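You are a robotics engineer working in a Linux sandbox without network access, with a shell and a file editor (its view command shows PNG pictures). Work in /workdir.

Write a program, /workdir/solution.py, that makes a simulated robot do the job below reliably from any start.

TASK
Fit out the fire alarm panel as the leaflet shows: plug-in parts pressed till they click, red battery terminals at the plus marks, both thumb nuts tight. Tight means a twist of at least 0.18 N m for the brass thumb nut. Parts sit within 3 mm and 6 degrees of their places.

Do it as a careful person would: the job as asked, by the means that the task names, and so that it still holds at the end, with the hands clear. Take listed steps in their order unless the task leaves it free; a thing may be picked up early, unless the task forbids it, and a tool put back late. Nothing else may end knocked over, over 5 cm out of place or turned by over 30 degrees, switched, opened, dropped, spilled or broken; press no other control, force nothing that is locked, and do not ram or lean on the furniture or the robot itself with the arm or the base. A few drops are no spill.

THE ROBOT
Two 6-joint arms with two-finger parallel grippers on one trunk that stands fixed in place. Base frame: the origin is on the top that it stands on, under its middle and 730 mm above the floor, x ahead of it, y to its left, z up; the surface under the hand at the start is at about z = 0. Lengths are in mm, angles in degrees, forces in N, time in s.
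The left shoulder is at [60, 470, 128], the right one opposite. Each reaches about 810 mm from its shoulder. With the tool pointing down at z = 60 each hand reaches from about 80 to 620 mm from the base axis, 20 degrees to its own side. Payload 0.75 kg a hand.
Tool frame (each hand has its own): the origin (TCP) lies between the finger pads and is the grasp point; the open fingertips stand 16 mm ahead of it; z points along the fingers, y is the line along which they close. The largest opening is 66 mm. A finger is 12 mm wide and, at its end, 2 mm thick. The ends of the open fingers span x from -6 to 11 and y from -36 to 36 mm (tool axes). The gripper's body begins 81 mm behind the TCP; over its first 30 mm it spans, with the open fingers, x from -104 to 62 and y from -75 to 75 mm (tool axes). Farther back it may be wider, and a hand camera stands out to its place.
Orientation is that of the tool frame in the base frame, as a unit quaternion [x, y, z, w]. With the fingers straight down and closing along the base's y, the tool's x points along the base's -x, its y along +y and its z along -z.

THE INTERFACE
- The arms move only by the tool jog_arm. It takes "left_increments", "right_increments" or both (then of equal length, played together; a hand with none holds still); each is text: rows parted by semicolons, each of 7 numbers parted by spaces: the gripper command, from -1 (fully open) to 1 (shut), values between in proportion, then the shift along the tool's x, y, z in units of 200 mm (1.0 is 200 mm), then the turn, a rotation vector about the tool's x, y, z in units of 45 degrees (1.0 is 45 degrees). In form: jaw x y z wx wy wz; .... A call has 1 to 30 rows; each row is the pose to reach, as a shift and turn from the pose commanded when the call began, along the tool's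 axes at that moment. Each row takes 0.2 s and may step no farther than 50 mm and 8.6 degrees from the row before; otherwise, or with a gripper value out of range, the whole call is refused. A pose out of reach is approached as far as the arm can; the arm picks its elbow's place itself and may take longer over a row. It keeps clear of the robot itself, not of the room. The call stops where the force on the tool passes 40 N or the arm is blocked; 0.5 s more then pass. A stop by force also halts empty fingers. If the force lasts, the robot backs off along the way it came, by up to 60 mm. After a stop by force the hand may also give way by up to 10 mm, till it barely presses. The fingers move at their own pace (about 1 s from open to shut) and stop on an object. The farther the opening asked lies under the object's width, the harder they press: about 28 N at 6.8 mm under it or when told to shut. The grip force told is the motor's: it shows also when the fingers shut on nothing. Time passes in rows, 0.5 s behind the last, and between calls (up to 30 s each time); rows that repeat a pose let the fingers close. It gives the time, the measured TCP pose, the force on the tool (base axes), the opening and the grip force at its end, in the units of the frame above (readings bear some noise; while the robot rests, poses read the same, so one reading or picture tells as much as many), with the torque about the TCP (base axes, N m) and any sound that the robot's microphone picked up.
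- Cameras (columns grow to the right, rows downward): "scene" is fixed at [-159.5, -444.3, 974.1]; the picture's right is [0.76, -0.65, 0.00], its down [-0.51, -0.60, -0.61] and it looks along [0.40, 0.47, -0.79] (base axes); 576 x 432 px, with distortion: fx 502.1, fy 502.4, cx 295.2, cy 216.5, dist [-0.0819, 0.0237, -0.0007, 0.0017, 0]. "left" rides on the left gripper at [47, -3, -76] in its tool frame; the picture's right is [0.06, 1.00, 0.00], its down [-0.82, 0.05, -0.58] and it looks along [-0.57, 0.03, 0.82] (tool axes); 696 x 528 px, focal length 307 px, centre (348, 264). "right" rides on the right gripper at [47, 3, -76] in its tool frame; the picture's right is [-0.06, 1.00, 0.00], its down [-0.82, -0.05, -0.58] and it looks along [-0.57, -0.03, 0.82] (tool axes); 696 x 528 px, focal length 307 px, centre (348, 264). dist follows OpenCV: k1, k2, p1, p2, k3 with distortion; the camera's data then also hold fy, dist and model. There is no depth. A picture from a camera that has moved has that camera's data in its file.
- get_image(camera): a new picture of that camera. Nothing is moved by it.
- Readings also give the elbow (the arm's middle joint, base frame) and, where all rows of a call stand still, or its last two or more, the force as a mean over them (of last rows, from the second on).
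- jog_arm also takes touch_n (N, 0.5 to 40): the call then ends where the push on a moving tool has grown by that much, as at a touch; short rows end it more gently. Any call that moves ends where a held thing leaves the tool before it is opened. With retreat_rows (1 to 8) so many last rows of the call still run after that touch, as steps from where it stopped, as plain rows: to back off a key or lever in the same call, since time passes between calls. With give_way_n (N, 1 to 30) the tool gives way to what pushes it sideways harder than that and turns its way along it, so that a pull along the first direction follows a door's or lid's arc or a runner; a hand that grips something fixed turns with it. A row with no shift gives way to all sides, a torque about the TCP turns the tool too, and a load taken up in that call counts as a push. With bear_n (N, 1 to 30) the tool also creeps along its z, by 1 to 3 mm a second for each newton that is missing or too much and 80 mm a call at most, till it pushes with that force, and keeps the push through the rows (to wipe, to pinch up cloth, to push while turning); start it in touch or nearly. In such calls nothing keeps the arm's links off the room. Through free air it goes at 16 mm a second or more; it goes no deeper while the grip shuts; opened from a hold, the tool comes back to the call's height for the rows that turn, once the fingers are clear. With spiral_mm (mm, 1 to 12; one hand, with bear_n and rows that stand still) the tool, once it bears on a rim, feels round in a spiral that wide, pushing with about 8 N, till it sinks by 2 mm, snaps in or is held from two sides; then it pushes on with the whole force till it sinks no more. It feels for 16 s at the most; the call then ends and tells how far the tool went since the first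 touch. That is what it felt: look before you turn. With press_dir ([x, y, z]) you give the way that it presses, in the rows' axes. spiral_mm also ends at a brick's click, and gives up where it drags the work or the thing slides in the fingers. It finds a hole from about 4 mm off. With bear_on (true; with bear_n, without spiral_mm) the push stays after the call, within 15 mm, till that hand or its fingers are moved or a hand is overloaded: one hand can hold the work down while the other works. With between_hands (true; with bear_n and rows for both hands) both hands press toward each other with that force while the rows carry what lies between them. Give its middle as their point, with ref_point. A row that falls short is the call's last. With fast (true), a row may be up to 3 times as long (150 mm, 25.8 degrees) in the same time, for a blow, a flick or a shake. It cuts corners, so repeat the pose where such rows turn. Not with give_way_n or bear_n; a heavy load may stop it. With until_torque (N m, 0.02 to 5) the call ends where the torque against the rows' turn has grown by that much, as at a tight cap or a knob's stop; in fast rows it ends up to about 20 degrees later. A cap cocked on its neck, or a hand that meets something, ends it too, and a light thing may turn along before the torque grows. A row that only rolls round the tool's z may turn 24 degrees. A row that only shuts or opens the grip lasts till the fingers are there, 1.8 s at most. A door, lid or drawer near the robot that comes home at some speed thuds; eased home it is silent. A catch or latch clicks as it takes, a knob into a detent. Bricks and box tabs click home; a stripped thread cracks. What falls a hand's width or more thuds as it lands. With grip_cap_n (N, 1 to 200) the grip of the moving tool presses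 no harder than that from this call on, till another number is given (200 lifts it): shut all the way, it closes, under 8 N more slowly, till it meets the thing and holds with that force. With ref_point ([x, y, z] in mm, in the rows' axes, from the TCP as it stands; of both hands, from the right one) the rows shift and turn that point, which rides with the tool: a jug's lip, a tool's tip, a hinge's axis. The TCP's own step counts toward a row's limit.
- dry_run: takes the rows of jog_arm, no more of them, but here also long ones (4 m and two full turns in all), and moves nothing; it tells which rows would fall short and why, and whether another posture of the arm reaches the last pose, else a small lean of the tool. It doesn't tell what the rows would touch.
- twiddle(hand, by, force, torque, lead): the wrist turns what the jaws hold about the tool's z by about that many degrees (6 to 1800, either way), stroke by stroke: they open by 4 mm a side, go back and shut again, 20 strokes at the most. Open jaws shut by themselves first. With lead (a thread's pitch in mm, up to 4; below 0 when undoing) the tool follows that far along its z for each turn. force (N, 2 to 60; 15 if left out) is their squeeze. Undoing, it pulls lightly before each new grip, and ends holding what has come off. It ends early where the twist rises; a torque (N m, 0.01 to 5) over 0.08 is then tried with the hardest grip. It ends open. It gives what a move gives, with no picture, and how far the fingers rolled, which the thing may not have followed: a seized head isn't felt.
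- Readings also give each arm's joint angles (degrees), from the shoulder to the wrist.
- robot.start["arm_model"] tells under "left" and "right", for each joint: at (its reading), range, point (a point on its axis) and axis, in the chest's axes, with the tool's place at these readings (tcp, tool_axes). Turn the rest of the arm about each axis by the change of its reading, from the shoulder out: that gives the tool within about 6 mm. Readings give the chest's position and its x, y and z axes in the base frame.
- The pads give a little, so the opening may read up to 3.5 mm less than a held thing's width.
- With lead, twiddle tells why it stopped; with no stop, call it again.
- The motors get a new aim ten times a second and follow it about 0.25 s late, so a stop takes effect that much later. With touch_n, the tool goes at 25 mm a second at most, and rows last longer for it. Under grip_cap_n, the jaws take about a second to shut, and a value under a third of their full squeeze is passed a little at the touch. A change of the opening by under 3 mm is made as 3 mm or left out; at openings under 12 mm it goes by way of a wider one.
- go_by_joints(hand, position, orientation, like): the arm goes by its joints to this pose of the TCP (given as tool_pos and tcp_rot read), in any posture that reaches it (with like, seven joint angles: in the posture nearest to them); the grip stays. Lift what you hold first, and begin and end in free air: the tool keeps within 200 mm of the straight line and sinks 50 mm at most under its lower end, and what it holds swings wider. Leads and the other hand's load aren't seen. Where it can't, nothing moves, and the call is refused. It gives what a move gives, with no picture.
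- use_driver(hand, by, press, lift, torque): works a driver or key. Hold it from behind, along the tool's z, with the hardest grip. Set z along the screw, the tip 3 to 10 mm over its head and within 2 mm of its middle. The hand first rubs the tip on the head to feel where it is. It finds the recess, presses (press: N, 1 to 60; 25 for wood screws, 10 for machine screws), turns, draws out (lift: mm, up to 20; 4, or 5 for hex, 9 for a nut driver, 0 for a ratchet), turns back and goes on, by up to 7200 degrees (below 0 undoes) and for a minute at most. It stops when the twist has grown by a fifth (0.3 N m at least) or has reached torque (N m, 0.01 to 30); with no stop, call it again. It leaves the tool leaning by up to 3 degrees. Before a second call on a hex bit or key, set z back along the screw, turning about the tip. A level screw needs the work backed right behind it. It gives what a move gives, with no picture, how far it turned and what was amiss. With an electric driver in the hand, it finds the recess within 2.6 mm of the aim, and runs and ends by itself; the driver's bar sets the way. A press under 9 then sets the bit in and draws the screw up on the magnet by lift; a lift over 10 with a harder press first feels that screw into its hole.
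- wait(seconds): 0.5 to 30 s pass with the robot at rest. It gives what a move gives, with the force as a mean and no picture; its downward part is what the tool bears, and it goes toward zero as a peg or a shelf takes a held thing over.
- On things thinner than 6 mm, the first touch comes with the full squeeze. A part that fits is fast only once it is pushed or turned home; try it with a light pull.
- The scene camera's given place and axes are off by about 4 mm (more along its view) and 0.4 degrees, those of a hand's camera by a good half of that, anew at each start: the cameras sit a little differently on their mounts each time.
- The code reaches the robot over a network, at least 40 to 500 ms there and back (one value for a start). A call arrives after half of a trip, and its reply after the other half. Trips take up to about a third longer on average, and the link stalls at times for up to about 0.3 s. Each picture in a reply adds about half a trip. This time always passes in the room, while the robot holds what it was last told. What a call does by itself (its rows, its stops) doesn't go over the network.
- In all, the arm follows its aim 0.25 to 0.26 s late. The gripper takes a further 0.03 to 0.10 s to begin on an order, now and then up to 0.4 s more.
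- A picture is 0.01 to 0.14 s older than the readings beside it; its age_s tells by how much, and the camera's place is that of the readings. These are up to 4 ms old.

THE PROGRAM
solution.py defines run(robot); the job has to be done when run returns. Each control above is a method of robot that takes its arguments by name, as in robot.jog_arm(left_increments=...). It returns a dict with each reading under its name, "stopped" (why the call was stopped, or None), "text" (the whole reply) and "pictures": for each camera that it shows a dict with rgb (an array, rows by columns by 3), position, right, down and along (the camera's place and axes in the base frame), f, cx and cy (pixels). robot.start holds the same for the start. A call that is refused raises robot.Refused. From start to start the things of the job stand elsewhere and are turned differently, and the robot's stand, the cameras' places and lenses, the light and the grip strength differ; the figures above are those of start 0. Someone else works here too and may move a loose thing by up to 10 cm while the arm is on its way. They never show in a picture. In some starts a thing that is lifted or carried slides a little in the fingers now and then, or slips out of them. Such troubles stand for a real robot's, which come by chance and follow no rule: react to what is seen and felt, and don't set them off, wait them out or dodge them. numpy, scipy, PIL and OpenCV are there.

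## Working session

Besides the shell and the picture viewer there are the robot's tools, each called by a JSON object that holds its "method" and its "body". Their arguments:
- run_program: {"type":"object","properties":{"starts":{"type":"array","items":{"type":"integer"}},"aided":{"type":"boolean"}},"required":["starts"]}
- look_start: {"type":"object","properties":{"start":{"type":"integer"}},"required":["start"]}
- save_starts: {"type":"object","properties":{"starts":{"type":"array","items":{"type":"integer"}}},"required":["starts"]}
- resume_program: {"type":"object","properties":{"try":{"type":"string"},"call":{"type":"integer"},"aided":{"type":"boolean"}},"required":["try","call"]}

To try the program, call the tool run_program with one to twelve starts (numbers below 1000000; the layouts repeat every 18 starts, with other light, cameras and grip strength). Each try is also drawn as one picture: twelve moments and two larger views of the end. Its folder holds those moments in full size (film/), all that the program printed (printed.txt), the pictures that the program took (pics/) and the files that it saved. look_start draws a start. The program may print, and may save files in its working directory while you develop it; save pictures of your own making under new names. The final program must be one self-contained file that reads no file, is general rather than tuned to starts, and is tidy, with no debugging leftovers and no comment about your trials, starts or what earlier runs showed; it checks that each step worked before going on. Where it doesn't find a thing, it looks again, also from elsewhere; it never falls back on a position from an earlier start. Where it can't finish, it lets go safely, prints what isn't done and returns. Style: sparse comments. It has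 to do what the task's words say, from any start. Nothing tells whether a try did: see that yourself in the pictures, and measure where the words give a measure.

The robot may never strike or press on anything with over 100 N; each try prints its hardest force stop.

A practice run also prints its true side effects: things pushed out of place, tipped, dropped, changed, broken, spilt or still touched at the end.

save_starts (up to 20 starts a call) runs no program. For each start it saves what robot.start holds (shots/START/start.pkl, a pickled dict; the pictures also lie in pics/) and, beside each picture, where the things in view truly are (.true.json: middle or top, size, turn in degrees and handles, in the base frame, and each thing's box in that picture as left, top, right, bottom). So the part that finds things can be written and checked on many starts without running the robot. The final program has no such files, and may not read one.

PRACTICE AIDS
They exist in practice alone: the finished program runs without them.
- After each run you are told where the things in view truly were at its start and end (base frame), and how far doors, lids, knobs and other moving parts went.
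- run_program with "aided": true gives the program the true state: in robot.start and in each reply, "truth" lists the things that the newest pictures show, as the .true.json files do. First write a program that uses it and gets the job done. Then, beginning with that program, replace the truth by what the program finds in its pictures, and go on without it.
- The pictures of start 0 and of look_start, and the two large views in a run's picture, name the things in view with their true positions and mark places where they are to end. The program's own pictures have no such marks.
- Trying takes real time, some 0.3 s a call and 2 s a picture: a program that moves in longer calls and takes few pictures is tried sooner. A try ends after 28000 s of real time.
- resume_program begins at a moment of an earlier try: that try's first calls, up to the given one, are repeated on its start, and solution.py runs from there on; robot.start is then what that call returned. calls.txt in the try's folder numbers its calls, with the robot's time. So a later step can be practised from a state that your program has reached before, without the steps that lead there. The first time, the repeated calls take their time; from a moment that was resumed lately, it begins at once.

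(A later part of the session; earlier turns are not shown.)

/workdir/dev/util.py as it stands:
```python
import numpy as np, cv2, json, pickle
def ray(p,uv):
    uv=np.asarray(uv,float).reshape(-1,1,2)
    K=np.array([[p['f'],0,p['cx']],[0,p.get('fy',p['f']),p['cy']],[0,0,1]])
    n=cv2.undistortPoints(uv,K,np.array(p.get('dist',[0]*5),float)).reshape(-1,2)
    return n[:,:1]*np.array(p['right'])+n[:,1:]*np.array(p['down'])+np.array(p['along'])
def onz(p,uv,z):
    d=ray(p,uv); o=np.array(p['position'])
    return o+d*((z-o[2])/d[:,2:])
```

View /tmp/a.png

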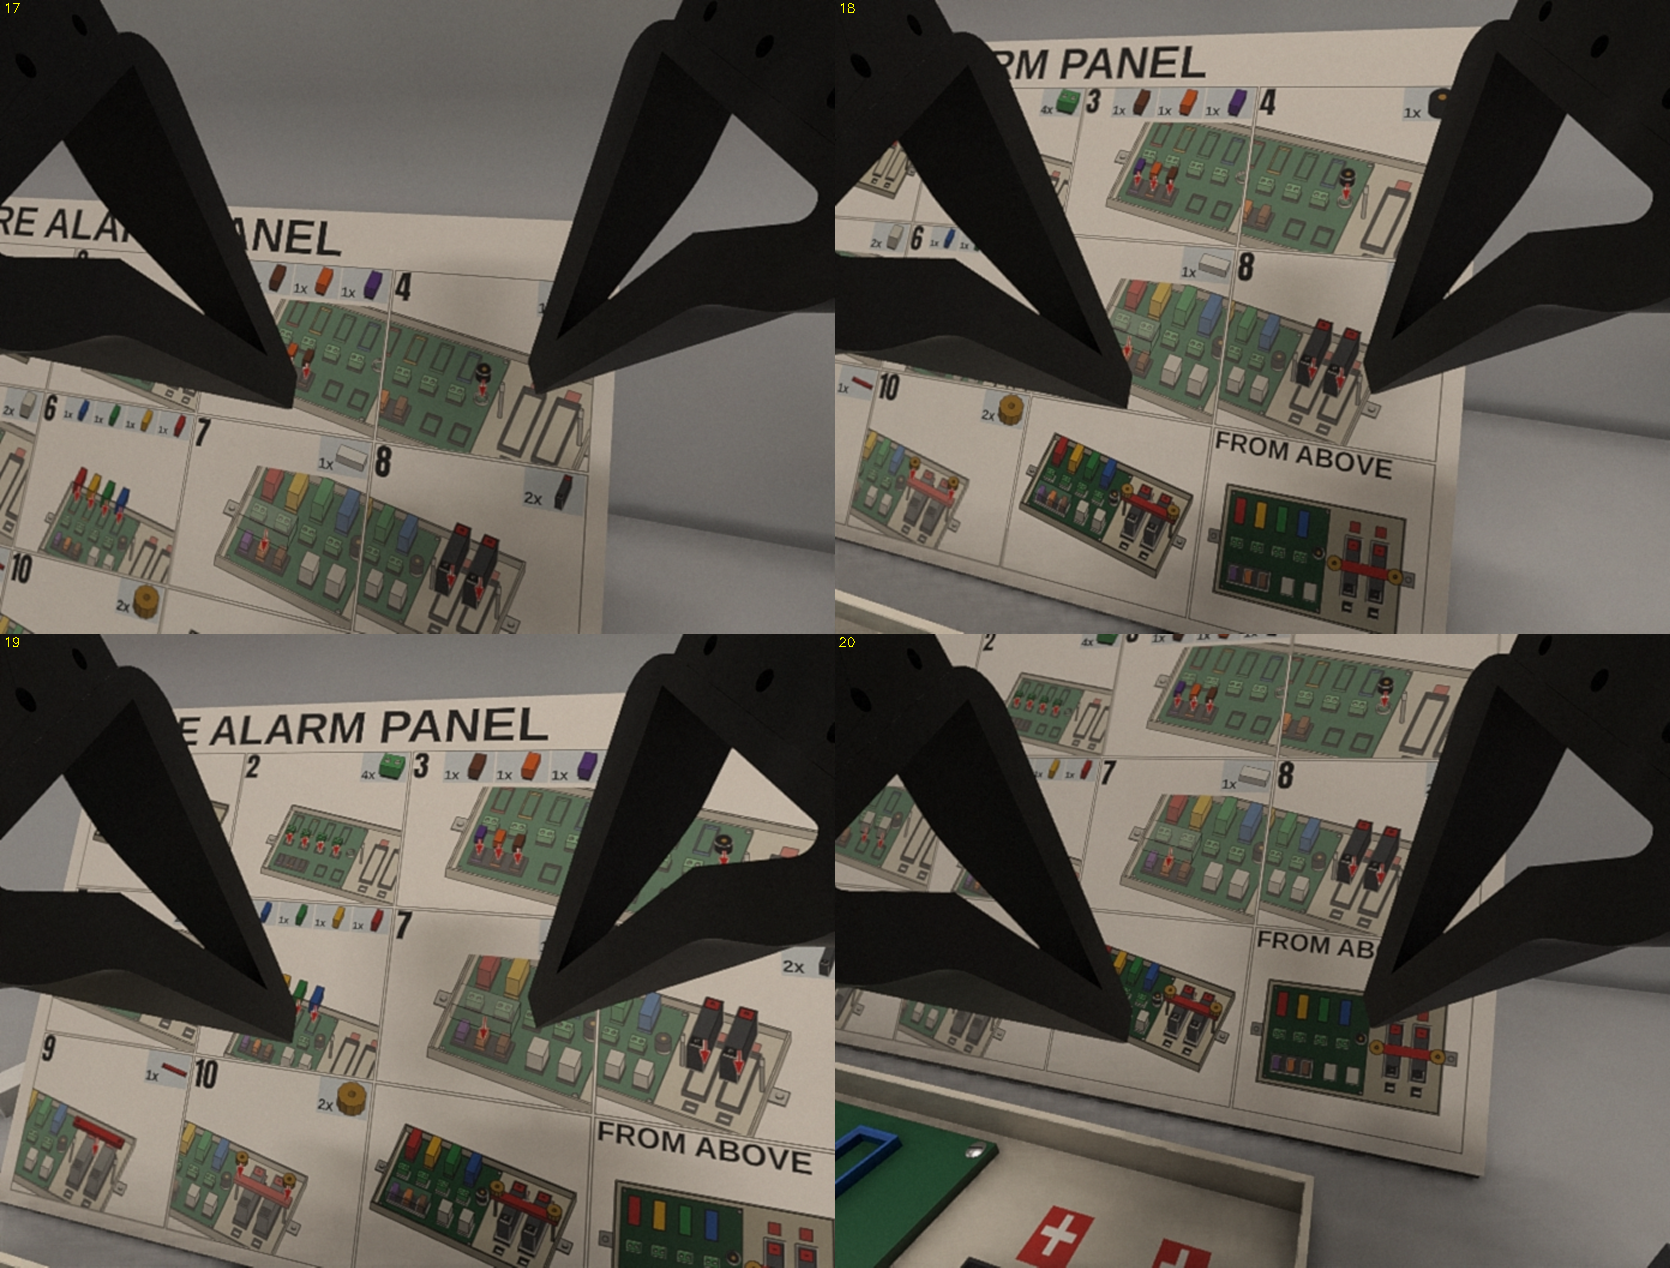

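View /tmp/b.png

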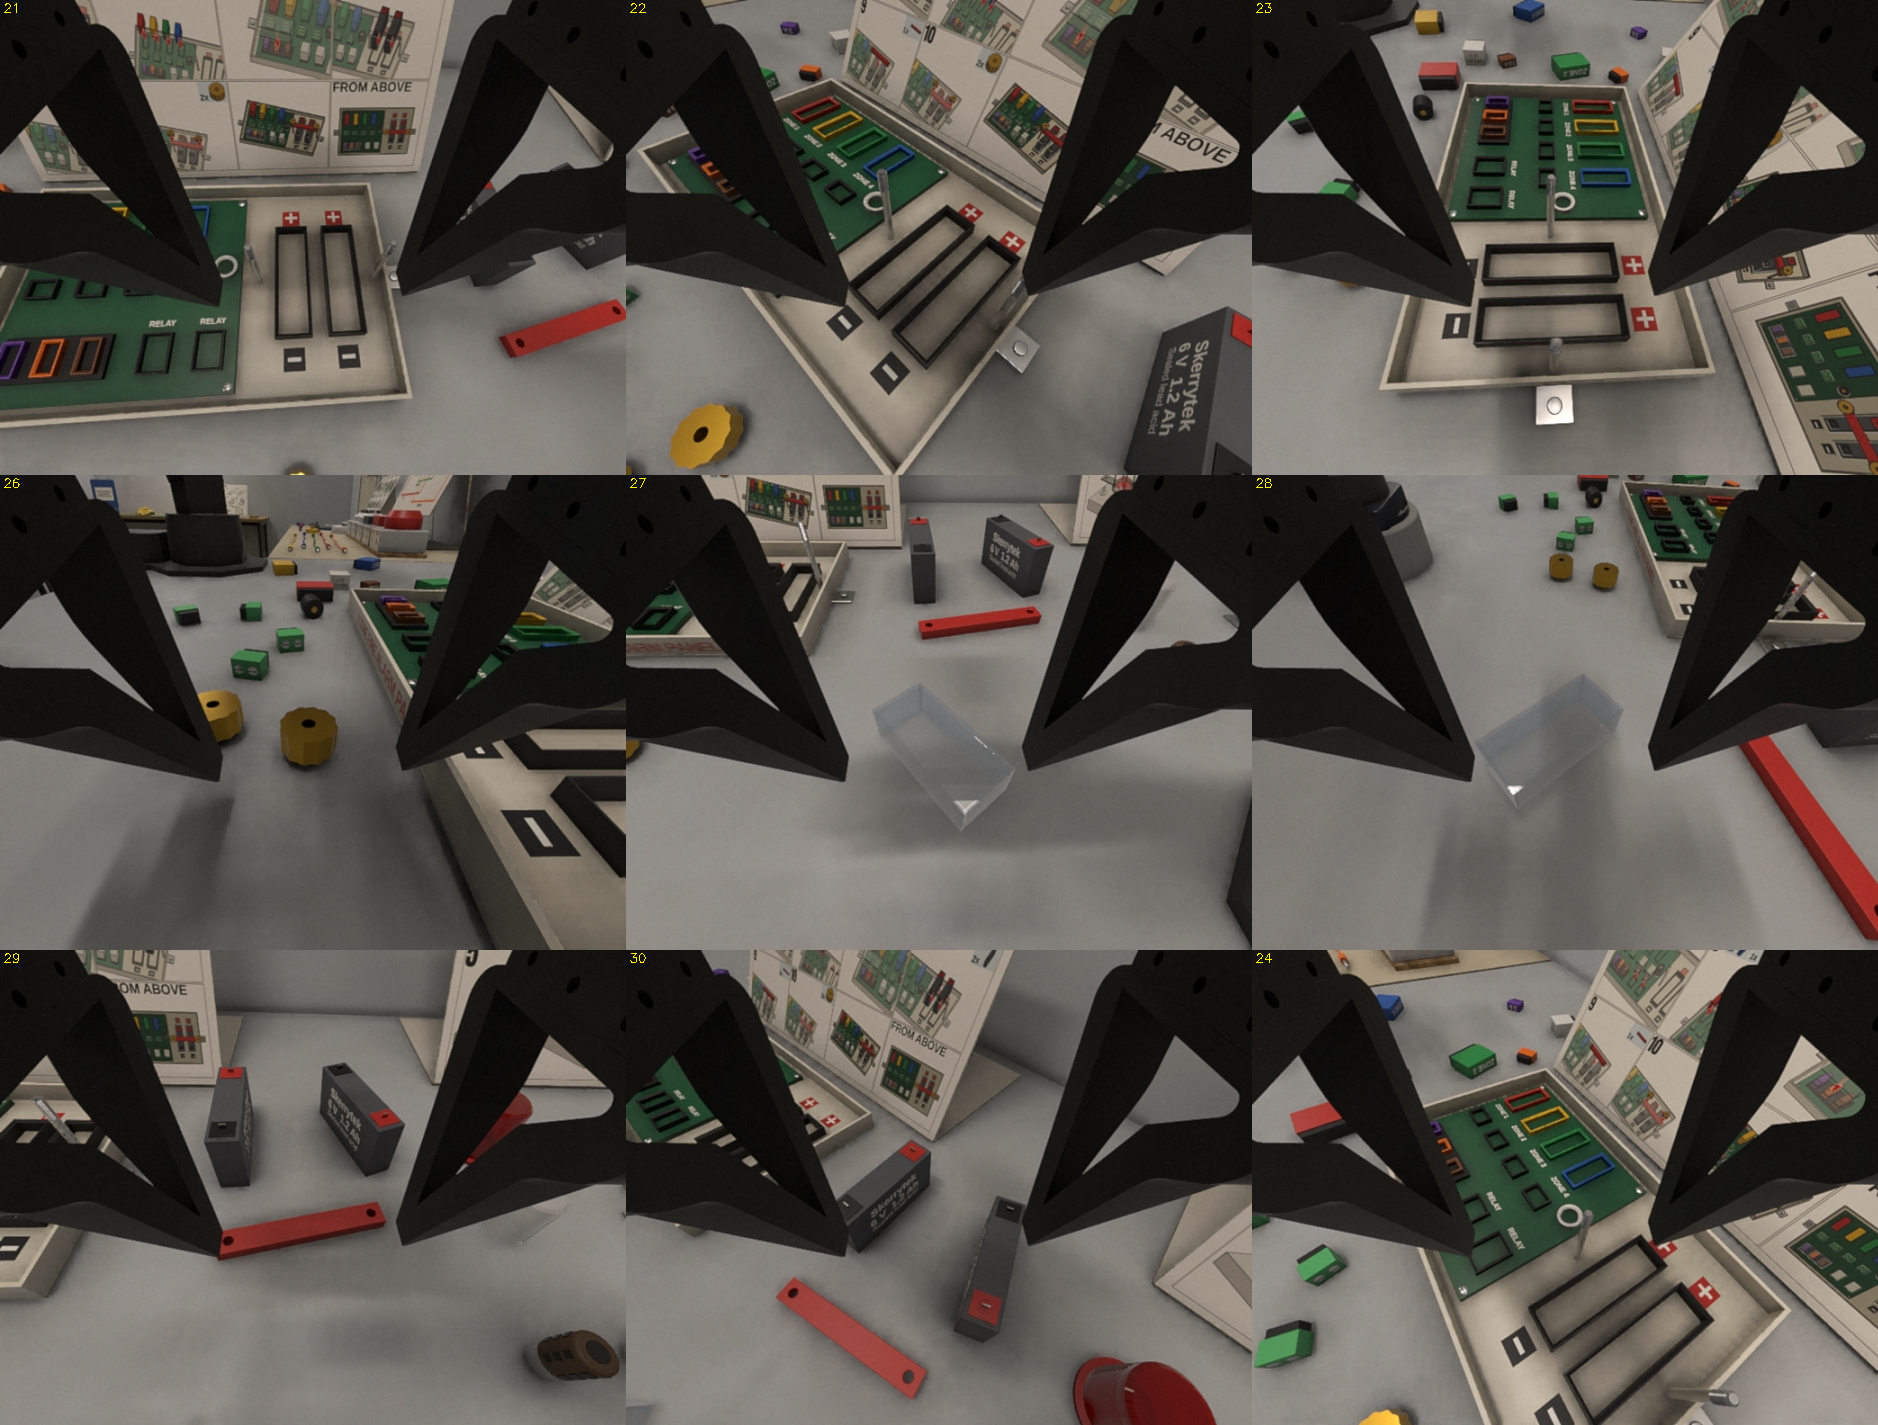

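View /tmp/c.png

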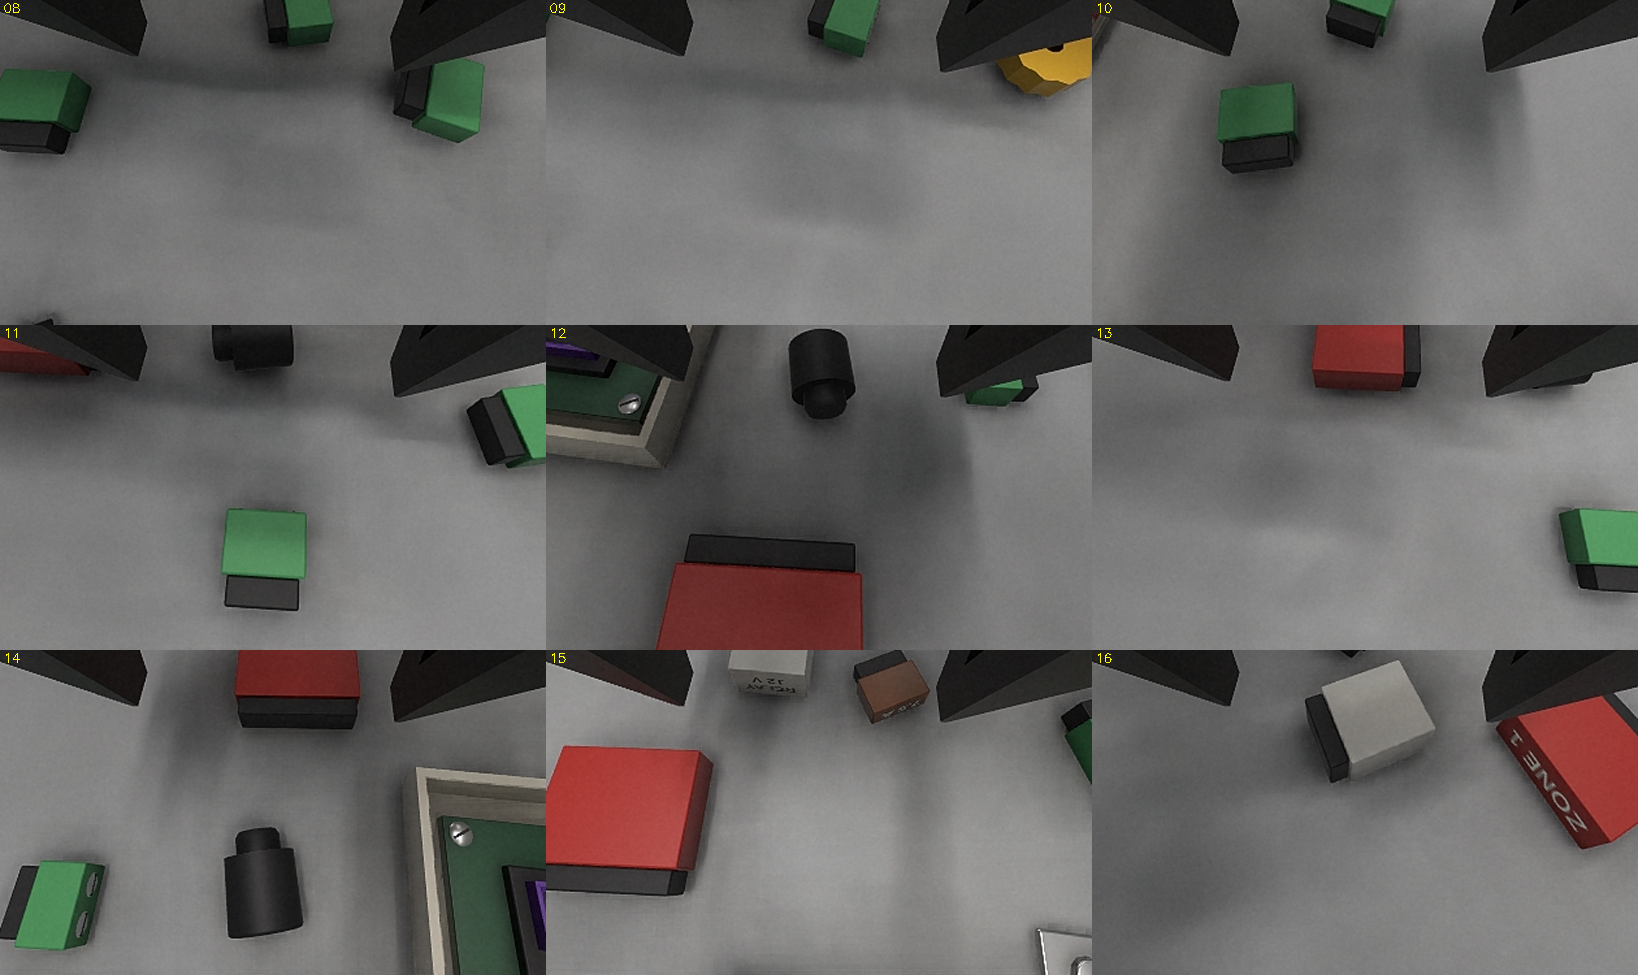

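```bash
cd /workdir/runs; python3 - <<'E'
import cv2,numpy as np
def c(f,x,y,w,h,s):
    im=cv2.imread(f)[::-1,::-1]; return cv2.resize(im[y:y+h,x:x+w],(400,300),interpolation=cv2.INTER_CUBIC)
a=[c('004_start0/p/19.png',295,90,52,39,6),c('003_start0/pics/007_left.png',370,165,100,75,5),c('003_start0/pics/014_left.png',305,95,100,75,5),c('003_start0/pics/002_left.png',265,325,100,75,5),
c('004_start0/p/26.png',240,155,112,84,5),c('004_start0/p/20.png',230,465,84,63,5),c('004_start0/p/18.png',320,400,170,128,5),c('004_start0/p/26.png',295,245,112,84,5)]
cv2.imwrite('/tmp/a.png',np.vstack([np.hstack(a[:4]),np.hstack(a[4:])]))
E
```

```text
(no output)
```

View /tmp/a.png

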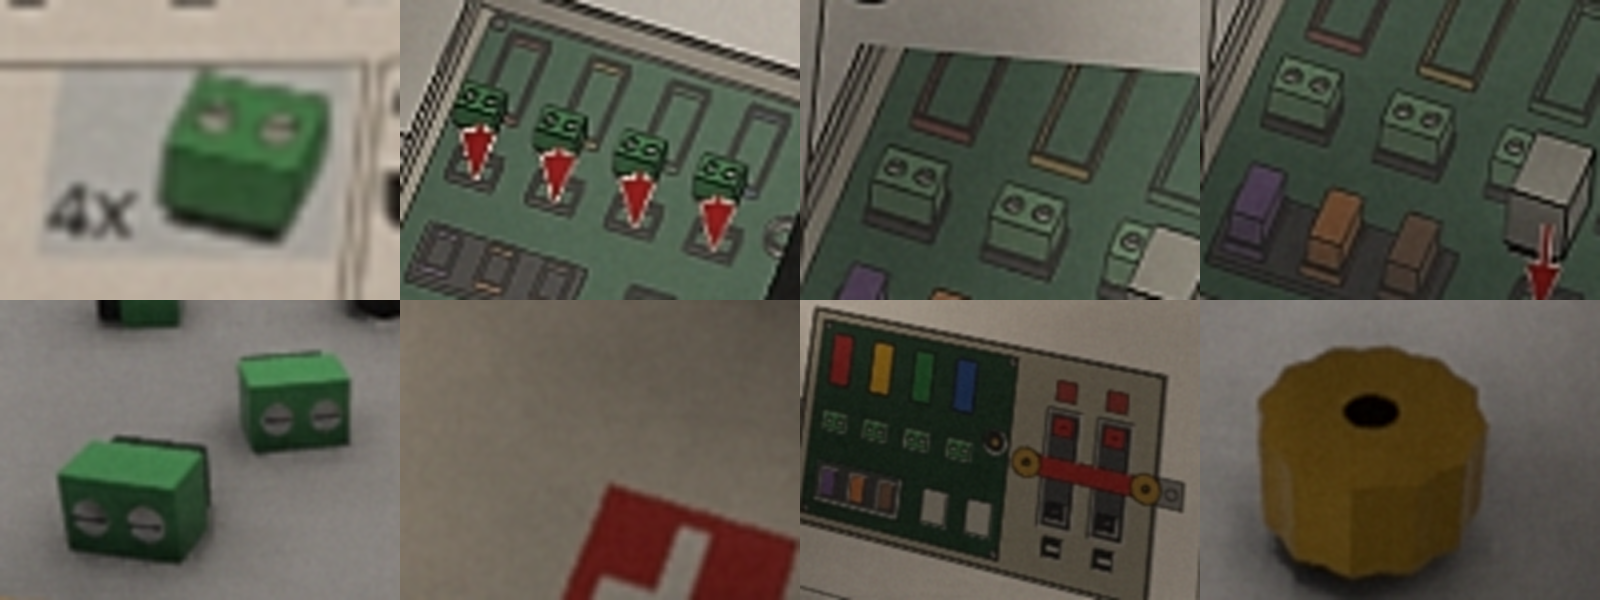

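```bash
cd /workdir; cat >> dev/util.py <<'E'
def camRT(p): return np.array([p['right'],p['down'],p['along']]).T, np.array(p['position'],float)
def proj(R,t,X,f=307.3,c=(348,264)):
    Y=(np.asarray(X,float)-t)@R
    return Y[...,:2]/Y[...,2:]*f+np.array(c)
def pics(run): return [l for l in pickle.load(open(f'/workdir/runs/{run}/log.pkl','rb')) if l['kind']=='pic']
E
python3 - <<'E'
import sys; sys.path.insert(0,'/workdir/dev')
from util import *
L=pics('004_start0')
out=[]
for i in (0,21):
    im=L[i]['pic']['rgb'][...,::-1].copy(); R,t=camRT(L[i]['pic'])
    im=cv2.resize(im,None,fx=2,fy=2,interpolation=cv2.INTER_CUBIC)
    u=proj(R,t,[[289,220,20],[489,220,20],[489,-110,20],[289,-110,20]])*2+.5
    cv2.polylines(im,[u.astype(np.int32)],True,(255,0,255),1)
    for th in json.load(open('/workdir/shots/0/pics/000_left.true.json'))['things']:
        cv2.circle(im,tuple((proj(R,t,th['centre'])*2).astype(int)),3,(255,255,0),-1)
    out.append(im[:740])
cv2.imwrite('/tmp/a.png',np.vstack(out))
E
```

```text
(no output)
```

View /tmp/a.png

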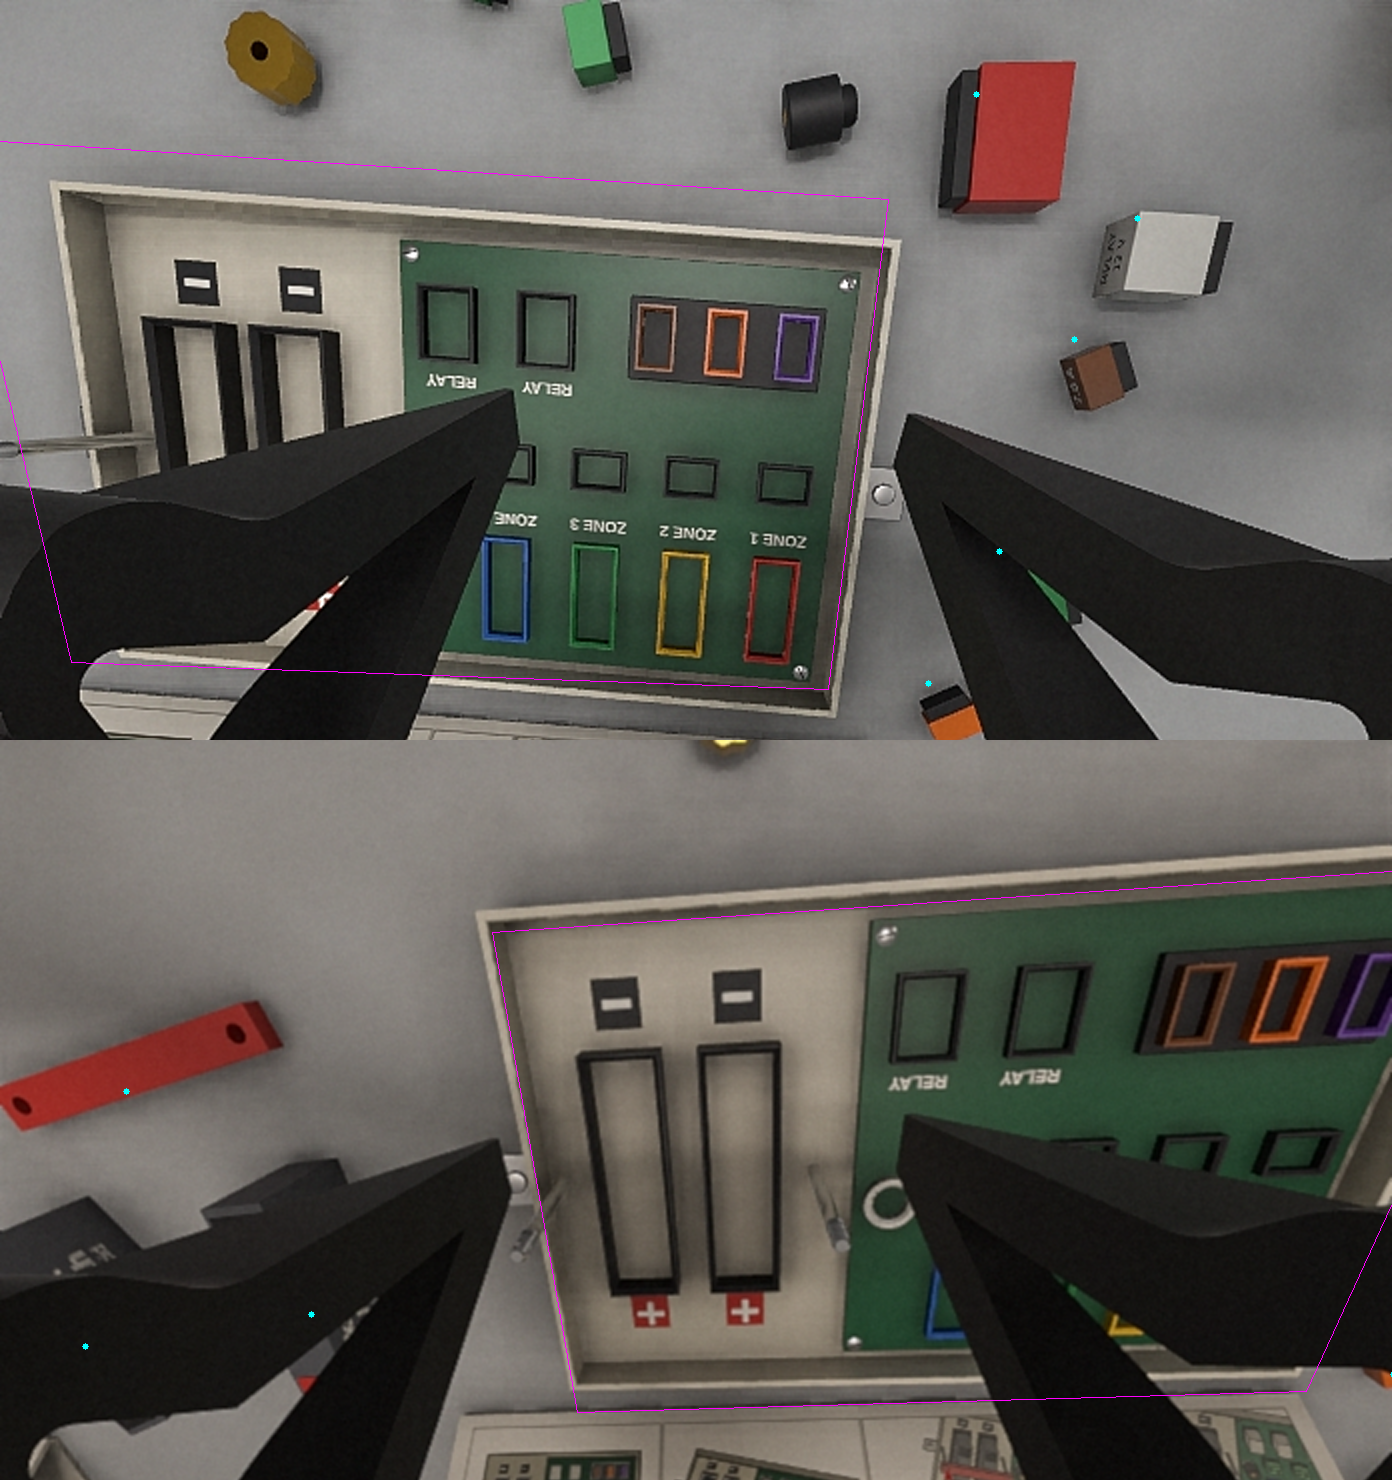

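```bash
cd /workdir; python3 - <<'E'
import sys; sys.path.insert(0,'/workdir/dev')
from util import *
from scipy.spatial.transform import Rotation as Rot
np.set_printoptions(suppress=True,precision=1,linewidth=200)
L=pics('004_start0')
K=np.array([[307.3,0,348],[0,307.3,264],[0,0,1]])
def pnp(X,u):
    _,r,t=cv2.solvePnP(np.array(X,float),(np.array(u,float)-.5)/2,K,None,flags=cv2.SOLVEPNP_SQPNP)
    R=cv2.Rodrigues(r)[0].T; t=-R@t.ravel()
    print('res',(proj(R,t,X)-(np.array(u)-.5)/2).ravel())
    return R,t
def bp(R,t,u,z):
    d=np.c_[((np.array(u,float)-.5)/2-[348,264])/307.3,np.ones(len(u))]@R.T
    return t+d*(z-t[2])/d[:,2:]
R,t=pnp([[-100,-165,20],[-100,165,20],[100,165,20],[100,-165,20]],[(51,182),(901,240),(836,717),(117,651)])
R0,t0=camRT(L[0]['pic']); print(t+[389,55,0],t0,Rot.from_matrix(R@R0.T).as_rotvec(degrees=True))
for n,u,z in [('pcb',[(401,240),(861,271),(812,683)],8),('relay',[(417,284),(473,288),(474,360),(419,357),(516,290),(576,294),(573,371),(517,366)],14),('plate',[(632,295),(826,309),(818,391),(628,377)],11),
 ('fuse',[(637,304),(676,306),(672,372),(636,369),(708,309),(748,311),(742,378),(705,375),(780,314),(820,316),(813,382),(775,380)],17),
 ('plug',[(572,448),(626,452),(624,491),(571,488),(665,456),(719,459),(716,498),(664,495),(759,462),(813,465),(809,505),(757,502)],14),
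 ('zone',[(483,537),(530,539),(527,642),(482,639),(573,543),(620,546),(614,650),(569,647),(662,551),(710,554),(701,658),(656,655),(752,559),(801,561),(789,664),(743,661)],14),
 ('minus',[(174,260),(216,262),(220,306),(178,304),(278,266),(320,269),(322,313),(281,310)],4),('batt',[(141,316),(222,321),(248,325),(329,330)],12),('screw',[(411,255),(848,284),(801,672)],9),('inner',[(103,206)],4)]:
    print(n,bp(R,t,u,z)[:,:2].round(1).tolist())
R,t=pnp([[-100,-165,20],[100,-165,20],*bp(R,t,[(401,240),(801-0,672)],8)[:1],*bp(R,t,[(676,306),(748,311),(742,378)],17),*bp(R,t,[(174,260)],4)],[(476,172),(572,650),(872,180),(1236,222),(1328,217),(1297,300),(590,240)])
for n,u,z in [('pcb',[(872,180),(845,611)],8),('batt',[(579,315),(661,310),(677,556),(610,556),(698,305),(781,301),(778,552),(711,553)],12),('plus',[(632,557),(668,556),(670,587),(635,588),(727,555),(764,553),(763,584),(727,586)],4),('ring',[(890,464),(863,464)],14),('stud',[(818,432),(562,445)],4),('tip',[(841,504),(518,515)],70)]:
    print(n,bp(R,t,u,z)[:,:2].round(1).tolist())
E
```

```text
res [ 0.5 -1.7 -0.5 -0.4 -0.8  0.3  0.7  1.5]
[350.8 157.3 273.8] [349.  147.5 266.4] [-3.7  2.8  1.3]
pcb [[-89.2, -33.3], [-90.1, 154.2], [90.0, 155.5]]
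relay [[-71.9, -24.1], [-71.9, -1.2], [-43.8, -0.8], [-43.3, -23.9], [-72.4, 16.4], [-72.6, 40.8], [-42.4, 40.5], [-42.7, 17.2]]
plate [[-74.2, 62.9], [-74.3, 141.6], [-42.0, 142.2], [-41.7, 63.0]]
fuse [[-70.1, 66.0], [-70.4, 81.6], [-45.0, 81.7], [-45.1, 67.0], [-70.2, 94.3], [-70.6, 110.2], [-44.7, 110.2], [-44.8, 95.1], [-70.3, 122.9], [-70.7, 138.6], [-45.3, 138.8], [-44.9, 123.5]]
plug [[-10.7, 41.1], [-10.8, 64.2], [5.9, 64.1], [6.5, 41.2], [-10.5, 80.8], [-11.0, 103.6], [5.7, 103.7], [6.2, 81.4], [-11.1, 120.5], [-11.6, 143.2], [5.5, 143.5], [6.0, 121.3]]
zone [[31.5, 2.9], [30.6, 23.8], [79.2, 23.2], [79.6, 2.4], [30.8, 42.9], [30.4, 63.6], [79.4, 63.2], [79.9, 42.6], [31.1, 82.1], [30.6, 103.2], [79.6, 103.0], [80.1, 82.5], [31.3, 121.6], [30.4, 142.9], [78.8, 142.9], [79.3, 122.1]]
minus [[-75.5, -133.2], [-76.0, -115.0], [-58.3, -115.0], [-57.8, -133.5], [-76.2, -88.3], [-76.2, -70.3], [-58.6, -70.5], [-58.5, -88.3]]
batt [[-51.3, -143.0], [-51.8, -108.3], [-50.9, -97.2], [-51.4, -62.8]]
screw [[-83.5, -28.8], [-84.7, 149.5], [84.5, 149.6]]
inner [[-94.7, -161.4]]
res [-0.3 -0.7 -0.6 -0.3  1.   0.5 -0.8 -0.2  0.5 -0.8 -0.1  0.   0.4  1.5]
pcb [[-89.5, -34.0], [89.0, -33.4]]
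batt [[-51.9, -139.5], [-52.1, -108.6], [53.9, -110.7], [53.0, -141.2], [-53.1, -94.8], [-52.9, -64.6], [53.1, -65.4], [52.8, -95.2]]
plus [[58.6, -132.9], [58.6, -115.9], [75.9, -116.4], [76.1, -133.4], [58.8, -88.4], [58.2, -71.3], [75.3, -71.9], [76.0, -89.0]]
ring [[11.8, -20.5], [11.4, -31.3]]
stud [[0.6, -48.5], [1.9, -157.0]]
tip [[1.4, -49.1], [1.8, -155.5]]
```

```bash
cd /workdir; cat > dev/edge0.py <<'E'
import sys; sys.path.insert(0,'/workdir/dev')
from util import *
from scipy.spatial.transform import Rotation as Rot
from scipy.ndimage import map_coordinates
np.set_printoptions(suppress=True,precision=2,linewidth=200)
F=307.3; C=np.array([348.,264.])
def rect(x0,x1,y0,y1): return np.array([[x0,y0],[x1,y0],[x1,y1],[x0,y1]],float)
def crect(x,y,a,b): return rect(x-a/2,x+a/2,y-b/2,y+b/2)
def ngon(x,y,r,n=16):
    a=np.arange(n)*2*np.pi/n; return np.c_[x+r*np.cos(a),y+r*np.sin(a)]
def prism(poly,z0,z1,col,T=None):
    n=len(poly); lo=np.c_[poly,np.full(n,z0)]; hi=np.c_[poly,np.full(n,z1)]
    e=np.roll(poly,-1,0)-poly; N=np.c_[e[:,1],-e[:,0],np.zeros(n)]; N/=np.linalg.norm(N,axis=1)[:,None]
    N=np.r_[N,[[0,0,1],[0,0,-1]]]; P=np.r_[lo,hi[:1],lo[:1]]
    A=np.r_[hi,lo,lo]; B=np.r_[np.roll(hi,-1,0),np.roll(lo,-1,0),hi]
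    if T is not None:
        R,t=T; N=N@R.T; P=P@R.T+t; A=A@R.T+t; B=B@R.T+t
    return dict(N=N,d=(N*P).sum(1),A=A,B=B,col=np.array(col,float))
def frame(x,y,a,b,w,z0,z1,col):
    return [prism(p,z0,z1,col) for p in (crect(x-(a+w)/2,y,w,b+2*w),crect(x+(a+w)/2,y,w,b+2*w),crect(x,y-(b+w)/2,a,w),crect(x,y+(b+w)/2,a,w))]
def ring(x,y,r0,r1,z0,z1,col,n=16):
    a,b=ngon(x,y,r0,n),ngon(x,y,r1,n)
    return [prism(np.array([a[i-1],b[i-1],b[i],a[i]]),z0,z1,col) for i in range(n)]
class Model:
    def __init__(s,solids):
        s.N=np.vstack([p['N'] for p in solids]); s.d=np.concatenate([p['d'] for p in solids])
        k=np.array([len(p['d']) for p in solids]); s.start=np.r_[0,np.cumsum(k)[:-1]]; s.owner=np.repeat(np.arange(len(k)),k)
        s.col=np.array([p['col'] for p in solids])[s.owner]*(0.55+0.45*np.clip(s.N[:,2:],0,1))
        s.A=np.vstack([p['A'] for p in solids]); s.B=np.vstack([p['B'] for p in solids])
        s.eown=np.repeat(np.arange(len(k)),[len(p['A']) for p in solids])
    def cast(s,R,t,uv):
        D=(np.c_[(uv-C)/F,np.ones(len(uv))]@R.T).astype(np.float32)
        den=D@s.N.T.astype(np.float32); den[np.abs(den)<1e-9]=1e-9
        T=(s.d-s.N@t).astype(np.float32)/den
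        tin=np.where(den<0,T,-1e9); a=np.maximum.reduceat(tin,s.start,1); b=np.minimum.reduceat(np.where(den>0,T,1e9),s.start,1)
        a=np.where((a<b)&(a>0),a,1e9); k=a.argmin(1); dep=a[np.arange(len(k)),k]
        face=np.where(s.owner==k[:,None],tin,-2e9).argmax(1)
        return np.where(dep<1e8,k,-1),face,dep
    def samples(s,R,t,mask,px=8,bg=(130,130,130)):
        L=np.linalg.norm(s.B-s.A,axis=1); dist=np.linalg.norm((s.A+s.B)/2-t,axis=1)
        n=np.maximum(np.round(L*F/dist/px),(L>2.6)).astype(int); e=np.repeat(np.arange(len(L)),n)
        u=(np.arange(len(e))-np.repeat(np.cumsum(n)-n,n)+.5)/n[e]
        X=s.A[e]+(s.B-s.A)[e]*u[:,None]; Y=(X-t)@R; uv=proj(R,t,X)
        ok=(Y[:,2]>20)&(uv>6).all(1)&(uv<[689,521]).all(1)
        ok[ok]=mask[uv[ok,1].astype(int),uv[ok,0].astype(int)]
        e,u,X,uv,Y=e[ok],u[ok],X[ok],uv[ok],Y[ok]
        d=proj(R,t,X+(s.B-s.A)[e]*.01)-uv; nrm=np.c_[-d[:,1],d[:,0]]/(np.linalg.norm(d,axis=1)[:,None]+1e-12)
        k1,f1,d1=s.cast(R,t,uv+nrm*.6); k0,f0,d0=s.cast(R,t,uv-nrm*.6)
        c=np.where(k1[:,None]<0,bg,s.col[f1])-np.where(k0[:,None]<0,bg,s.col[f0])
        ok=(((k1==s.eown[e])&(abs(d1-Y[:,2])<3))|((k0==s.eown[e])&(abs(d0-Y[:,2])<3)))&(np.linalg.norm(c,axis=1)>14)&(np.minimum(d0,d1)>Y[:,2]-3)
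        return e[ok],u[ok],X[ok],nrm[ok],c[ok]
def sample(img,uv):
    sh=uv.shape[:-1]; m=uv.reshape(-1,sh[-1],2).astype(np.float32)
    return cv2.remap(img,m,None,cv2.INTER_LINEAR,borderMode=cv2.BORDER_REPLICATE).reshape(*sh,-1)
def search(img,uv,nrm,c,r):
    s=np.arange(-r-1,r+1.01,.5); tan=np.c_[nrm[:,1],-nrm[:,0]]
    P=sum(sample(img,uv[:,None]+tan[:,None]*k+nrm[:,None]*s[:,None]) for k in (-1.5,0,1.5))/3
    cn=np.linalg.norm(c,axis=1); G=P[:,3:]-P[:,:-3]; s=(s[3:]+s[:-3])/2
    g=(G*(c/cn[:,None])[:,None]).sum(2)
    pk=(g[:,1:-1]>=g[:,2:])&(g[:,1:-1]>g[:,:-2])
    sc=np.where(pk,g[:,1:-1]*(1-.5*(s[1:-1]/r)**2),-1); j=sc.argmax(1)+1; i=np.arange(len(j))
    a,b,d=g[i,j-1],g[i,j],g[i,j+1]
    off=s[j]+.5*np.clip((a-d)/(2*(a-2*b+d)-1e-9),-.5,.5)
    return off,np.where((sc.max(1)>4)&(b>.12*cn),np.minimum(b/30,1),0)
def fingermask():
    m=np.full((528,696),1,np.uint8)
    for p in ([(262,185),(272,215),(170,527),(0,527),(0,232),(110,240)],[(445,178),(436,215),(540,527),(695,527),(695,225),(590,232)]): cv2.fillPoly(m,[np.array(p)],0)
    return m>0
def fitpose(M,img,R,t,mask,ranges=(12,8,5,3,2,2)):
    for r in ranges:
        e,u,X,n,c=M.samples(R,t,mask); uv=proj(R,t,X); off,w=search(img,uv,n,c,r); tgt=uv+n*off[:,None]
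        for it in range(5):
            Y=(X-t)@R; res=((proj(R,t,X)-tgt)*n).sum(1)
            g=np.c_[n*F/Y[:,2:],-(n*Y[:,:2]).sum(1)*F/Y[:,2]**2]
            J=np.c_[np.cross(Y,g),g]; ww=w/(1+(res/(r/4))**2)**2
            d=np.linalg.solve(J.T@(J*ww[:,None])+np.diag([10,10,10,1e-3,1e-3,1e-3]),J.T@(ww*res))
            t=t+R@d[3:]; R=R@Rot.from_rotvec(d[:3]).as_matrix()
    return R,t,np.mean((w>0)&(abs(res)<1)),len(res)
def coarse(M,img,R,t,mask,rng=30):
    b=cv2.GaussianBlur(img,(0,0),1.5); gx=cv2.Sobel(b,-1,1,0)/8; gy=cv2.Sobel(b,-1,0,1)/8
    e,u,X,n,c=M.samples(R,t,mask,px=14); c=c/np.linalg.norm(c,axis=1)[:,None]; best=(-1e9,)
    G=np.concatenate([gx,gy],2)*mask[...,None]; W=np.c_[c*n[:,:1],c*n[:,1:]]
    g=np.arange(-rng,rng+1,2.); sh=np.stack(np.meshgrid(g,g),-1).reshape(-1,2)
    for yaw in (-4,-2,0,2,4):
        for dz in (-10,0,10):
            R2=Rot.from_euler('z',yaw,degrees=True).as_matrix()@R; t2=t+[0,0,dz]; uv=proj(R2,t2,X)
            q=np.clip((uv[None]+sh[:,None]).round().astype(int),0,[695,527])
            s=np.clip((G[q[...,1],q[...,0]]*W).sum(2),-6,6).mean(1); j=s.argmax()
            if s[j]>best[0]: best=(s[j],R2,t2,uv+sh[j])
    _,r,tt=cv2.solvePnP(X,best[3],np.array([[F,0,C[0]],[0,F,C[1]],[0,0,1]]),None,cv2.Rodrigues(best[1].T)[0],(-best[1].T@best[2]).reshape(3,1),True)
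    R=cv2.Rodrigues(r)[0].T
    return R,-R@tt.ravel()
def draw(M,rgb,R,t,mask,s=2):
    im=cv2.resize(rgb[...,::-1],None,fx=s,fy=s,interpolation=cv2.INTER_CUBIC)
    e,u,X,n,c=M.samples(R,t,mask,px=4)
    for p in (proj(R,t,X)+.5)*s-.5: im[int(round(p[1])),int(round(p[0]))]=(255,0,255) 
    return im
E
cat > dev/fitpanel.py <<'E'
from edge0 import *
from scipy.optimize import least_squares
P0=dict(ta=200,tb=330,th=20,tw=3,fz=3,pz=8,px0=-90,px1=90,py0=-34,py1=155,
 zx=55,zy=13,zp=40,za=44,zb=16,zh=14,zw=2.5, gx=-2.5,gy=13,ga=13,gb=19,gh=14,gw=2,
 rx=-57.5,ry=-12,rp=40.5,ra=25,rb=19,rh=14,rw=2.5,fx=-57.5,fy=74,fp=28.5,fa=21,fb=11,fh=17,fw=2,
 lx=-58,ly=102.5,la=32.5,lb=79,lh=11,ux=11.5,uy=-20.5,u0=7.5,u1=11,uh=14,
 bx=0,by=-125,bp=45,ba=99,bb=26,bh=12,bw=3,mx=67,ms=18,s0=-49,s1=-156,sr=3,sh=70)
def panel(P):
    globals().update(P)
    W=(175,170,155);K=(28,28,28)
    S=[prism(crect(0,0,ta-2*tw,tb-2*tw),0,fz,(150,145,130))]+frame(0,0,ta-2*tw,tb-2*tw,tw,0,th,W)+[prism(rect(px0,px1,py0,py1),fz,pz,(45,90,55))]
    for i,c in enumerate([(30,70,150),(40,130,60),(180,140,30),(140,40,35)]):
        S+=frame(zx,zy+zp*i,za,zb,zw,pz,zh,c)+frame(gx,gy+zp*i,ga,gb,gw,pz,gh,K)
    for i in range(2):
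        S+=frame(rx,ry+rp*i,ra,rb,rw,pz,rh,K)+frame(bx,by+bp*i,ba,bb,bw,fz,bh,K)
        S+=[prism(crect(mx,by+bp*i,ms,ms),fz,fz+.1,(150,40,35)),prism(crect(-mx,by+bp*i,ms,ms),fz,fz+.1,(40,40,40))]
    S+=[prism(crect(lx,ly,la,lb),pz,lh,(52,48,50))]
    for i,c in enumerate([(120,75,55),(200,100,40),(100,60,150)]): S+=frame(fx,fy+fp*i,fa,fb,fw,lh,fh,c)
    S+=ring(ux,uy,u0,u1,pz,uh,(180,180,175))
    return S
if __name__=='__main__':
    L=pics('004_start0'); mask=fingermask(); idx=[0,1,2,3,4,5,6,7,21,22,23,24]
    P=dict(P0); M=Model(panel(P)); cams={}
    imgs={i:L[i]['pic']['rgb'].astype(np.float32) for i in idx}
    for i in idx:
        R,t=camRT(L[i]['pic']); t=t-[389,55,0]
        R,t=coarse(M,imgs[i],R,t,mask); R,t,q,n=fitpose(M,imgs[i],R,t,mask); cams[i]=(R,t); print(i,q,n)
    keys=[k for k in P if k not in('tb','s0','s1','sr','sh','fz')]
    for it,r in enumerate((3,3,2,2,1.5,1.5)):
        M=Model(panel(P)); dM=[Model(panel({**P,k:P[k]+.01})) for k in keys]
        Js=[];rs=[];ws=[]
        for ci,i in enumerate(idx):
            R,t=cams[i]; e,u,X,n,c=M.samples(R,t,mask,px=4); uv=proj(R,t,X); off,w=search(imgs[i],uv,n,c,r)
            Y=(X-t)@R; g=np.c_[n*F/Y[:,2:],-(n*Y[:,:2]).sum(1)*F/Y[:,2]**2]
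            J=np.zeros((len(e),6*len(idx)+len(keys))); J[:,6*ci:6*ci+6]=-np.c_[np.cross(Y,g),g]
            for j,m in enumerate(dM): J[:,6*len(idx)+j]=(((m.A[e]+(m.B-m.A)[e]*u[:,None]-X)/.01)@R*g).sum(1)
            Js.append(J);rs.append(off);ws.append(w)
        J=np.vstack(Js);res=np.concatenate(rs);w=np.concatenate(ws); d=np.zeros(J.shape[1])
        for k in range(6):
            ww=w/(1+((res-J@d)/(r/3))**2)**2; H=J.T@(J*ww[:,None])+np.eye(len(d))*.3; d=np.linalg.solve(H,J.T@(ww*res))
        for ci,i in enumerate(idx):
            R,t=cams[i]; x=d[6*ci:6*ci+6]; cams[i]=(R@Rot.from_rotvec(x[:3]).as_matrix(),t+R@x[3:])
        for j,k in enumerate(keys): P[k]+=d[6*len(idx)+j]
        print(it,np.median(abs(res-J@d)[w>0]),np.mean(w>0))
    print({k:round(float(v),2) for k,v in P.items()})
    pickle.dump((P,cams),open('/tmp/panel.pkl','wb'))
    M=Model(panel(P))
    cv2.imwrite('/tmp/a.png',np.vstack([draw(M,L[i]['pic']['rgb'],*cams[i],mask)[:640] for i in (4,23)]))
E
cd dev; time python3 fitpanel.py
```

```text
0 0.7723169508525577 997
1 0.742238946378175 1063
2 0.6038961038961039 924
3 0.6869009584664537 939
4 0.7298674821610601 981
5 0.6833333333333333 1140
6 0.3406744666207846 1453
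7 0.3449612403100775 1032
21 0.703125 896
22 0.7951541850220264 908
23 0.7640625 1280
24 0.741635687732342 1076
0 0.2313289774483893 0.8685754795006104
1 0.22546583679949095 0.8785386304651627
2 0.1960462119479799 0.8471905618876224
3 0.1955155126824781 0.8459508098380324
4 0.17893233045668117 0.8196727869114765
5 0.17803658601066338 0.8178364327134573
{'ta': 199.89, 'tb': 330.0, 'th': 20.71, 'tw': 3.14, 'fz': 3.0, 'pz': 8.78, 'px0': -89.89, 'px1': 89.58, 'py0': -33.86, 'py1': 153.88, 'zx': 55.18, 'zy': 11.83, 'zp': 40.05, 'za': 43.69, 'zb': 15.71, 'zh': 14.4, 'zw': 2.39, 'gx': -1.96, 'gy': 11.87, 'ga': 12.73, 'gb': 18.81, 'gh': 13.88, 'gw': 2.16, 'rx': -57.89, 'ry': -13.07, 'rp': 41.01, 'ra': 25.78, 'rb': 18.71, 'rh': 13.65, 'rw': 2.14, 'fx': -57.86, 'fy': 73.94, 'fp': 28.01, 'fa': 20.52, 'fb': 10.53, 'fh': 19.55, 'fw': 2.43, 'lx': -57.91, 'ly': 102.04, 'la': 32.77, 'lb': 78.6, 'lh': 14.15, 'ux': 12.1, 'uy': -20.21, 'u0': 7.17, 'u1': 10.76, 'uh': 14.46, 'bx': 0.04, 'by': -124.97, 'bp': 44.93, 'ba': 98.6, 'bb': 25.73, 'bh': 14.16, 'bw': 2.77, 'mx': 67.89, 'ms': 17.6, 's0': -49.0, 's1': -156.0, 'sr': 3.0, 'sh': 70.0}
real	0m28.228s
user	0m40.069s
sys	0m0.949s
```

```bash
cd /workdir/dev; cat > /tmp/t.py <<'E'
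from fitpanel import *
P,cams=pickle.load(open('/tmp/panel.pkl','rb')); L=pics('004_start0')
for i,(R,t) in cams.items():
    R0,t0=camRT(L[i]['pic']); l=L[i]
    dR=R@R0.T; tcp=t+[389,55,0]+dR@(l['p']-t0)
    print(i,l['side'][0],'dcam',t+[389,55,0]-t0,'dtcp',tcp-l['p'],'rot',Rot.from_matrix(dR).as_rotvec(degrees=True),'q',l['q'])
E
PYTHONPATH=. python3 /tmp/t.py
```

```text
Traceback (most recent call last):
  File "/tmp/t.py", line 1, in <module>
    from fitpanel import *
  File "/workdir/dev/fitpanel.py", line 1, in <module>
    from edge0 import *
  File "/workdir/dev/edge0.py", line 2, in <module>
    from util import *
  File "/workdir/dev/util.py", line 1, in <module>
    import numpy as np, cv2, json, pickle
ModuleNotFoundError: No module named 'cv2'
```

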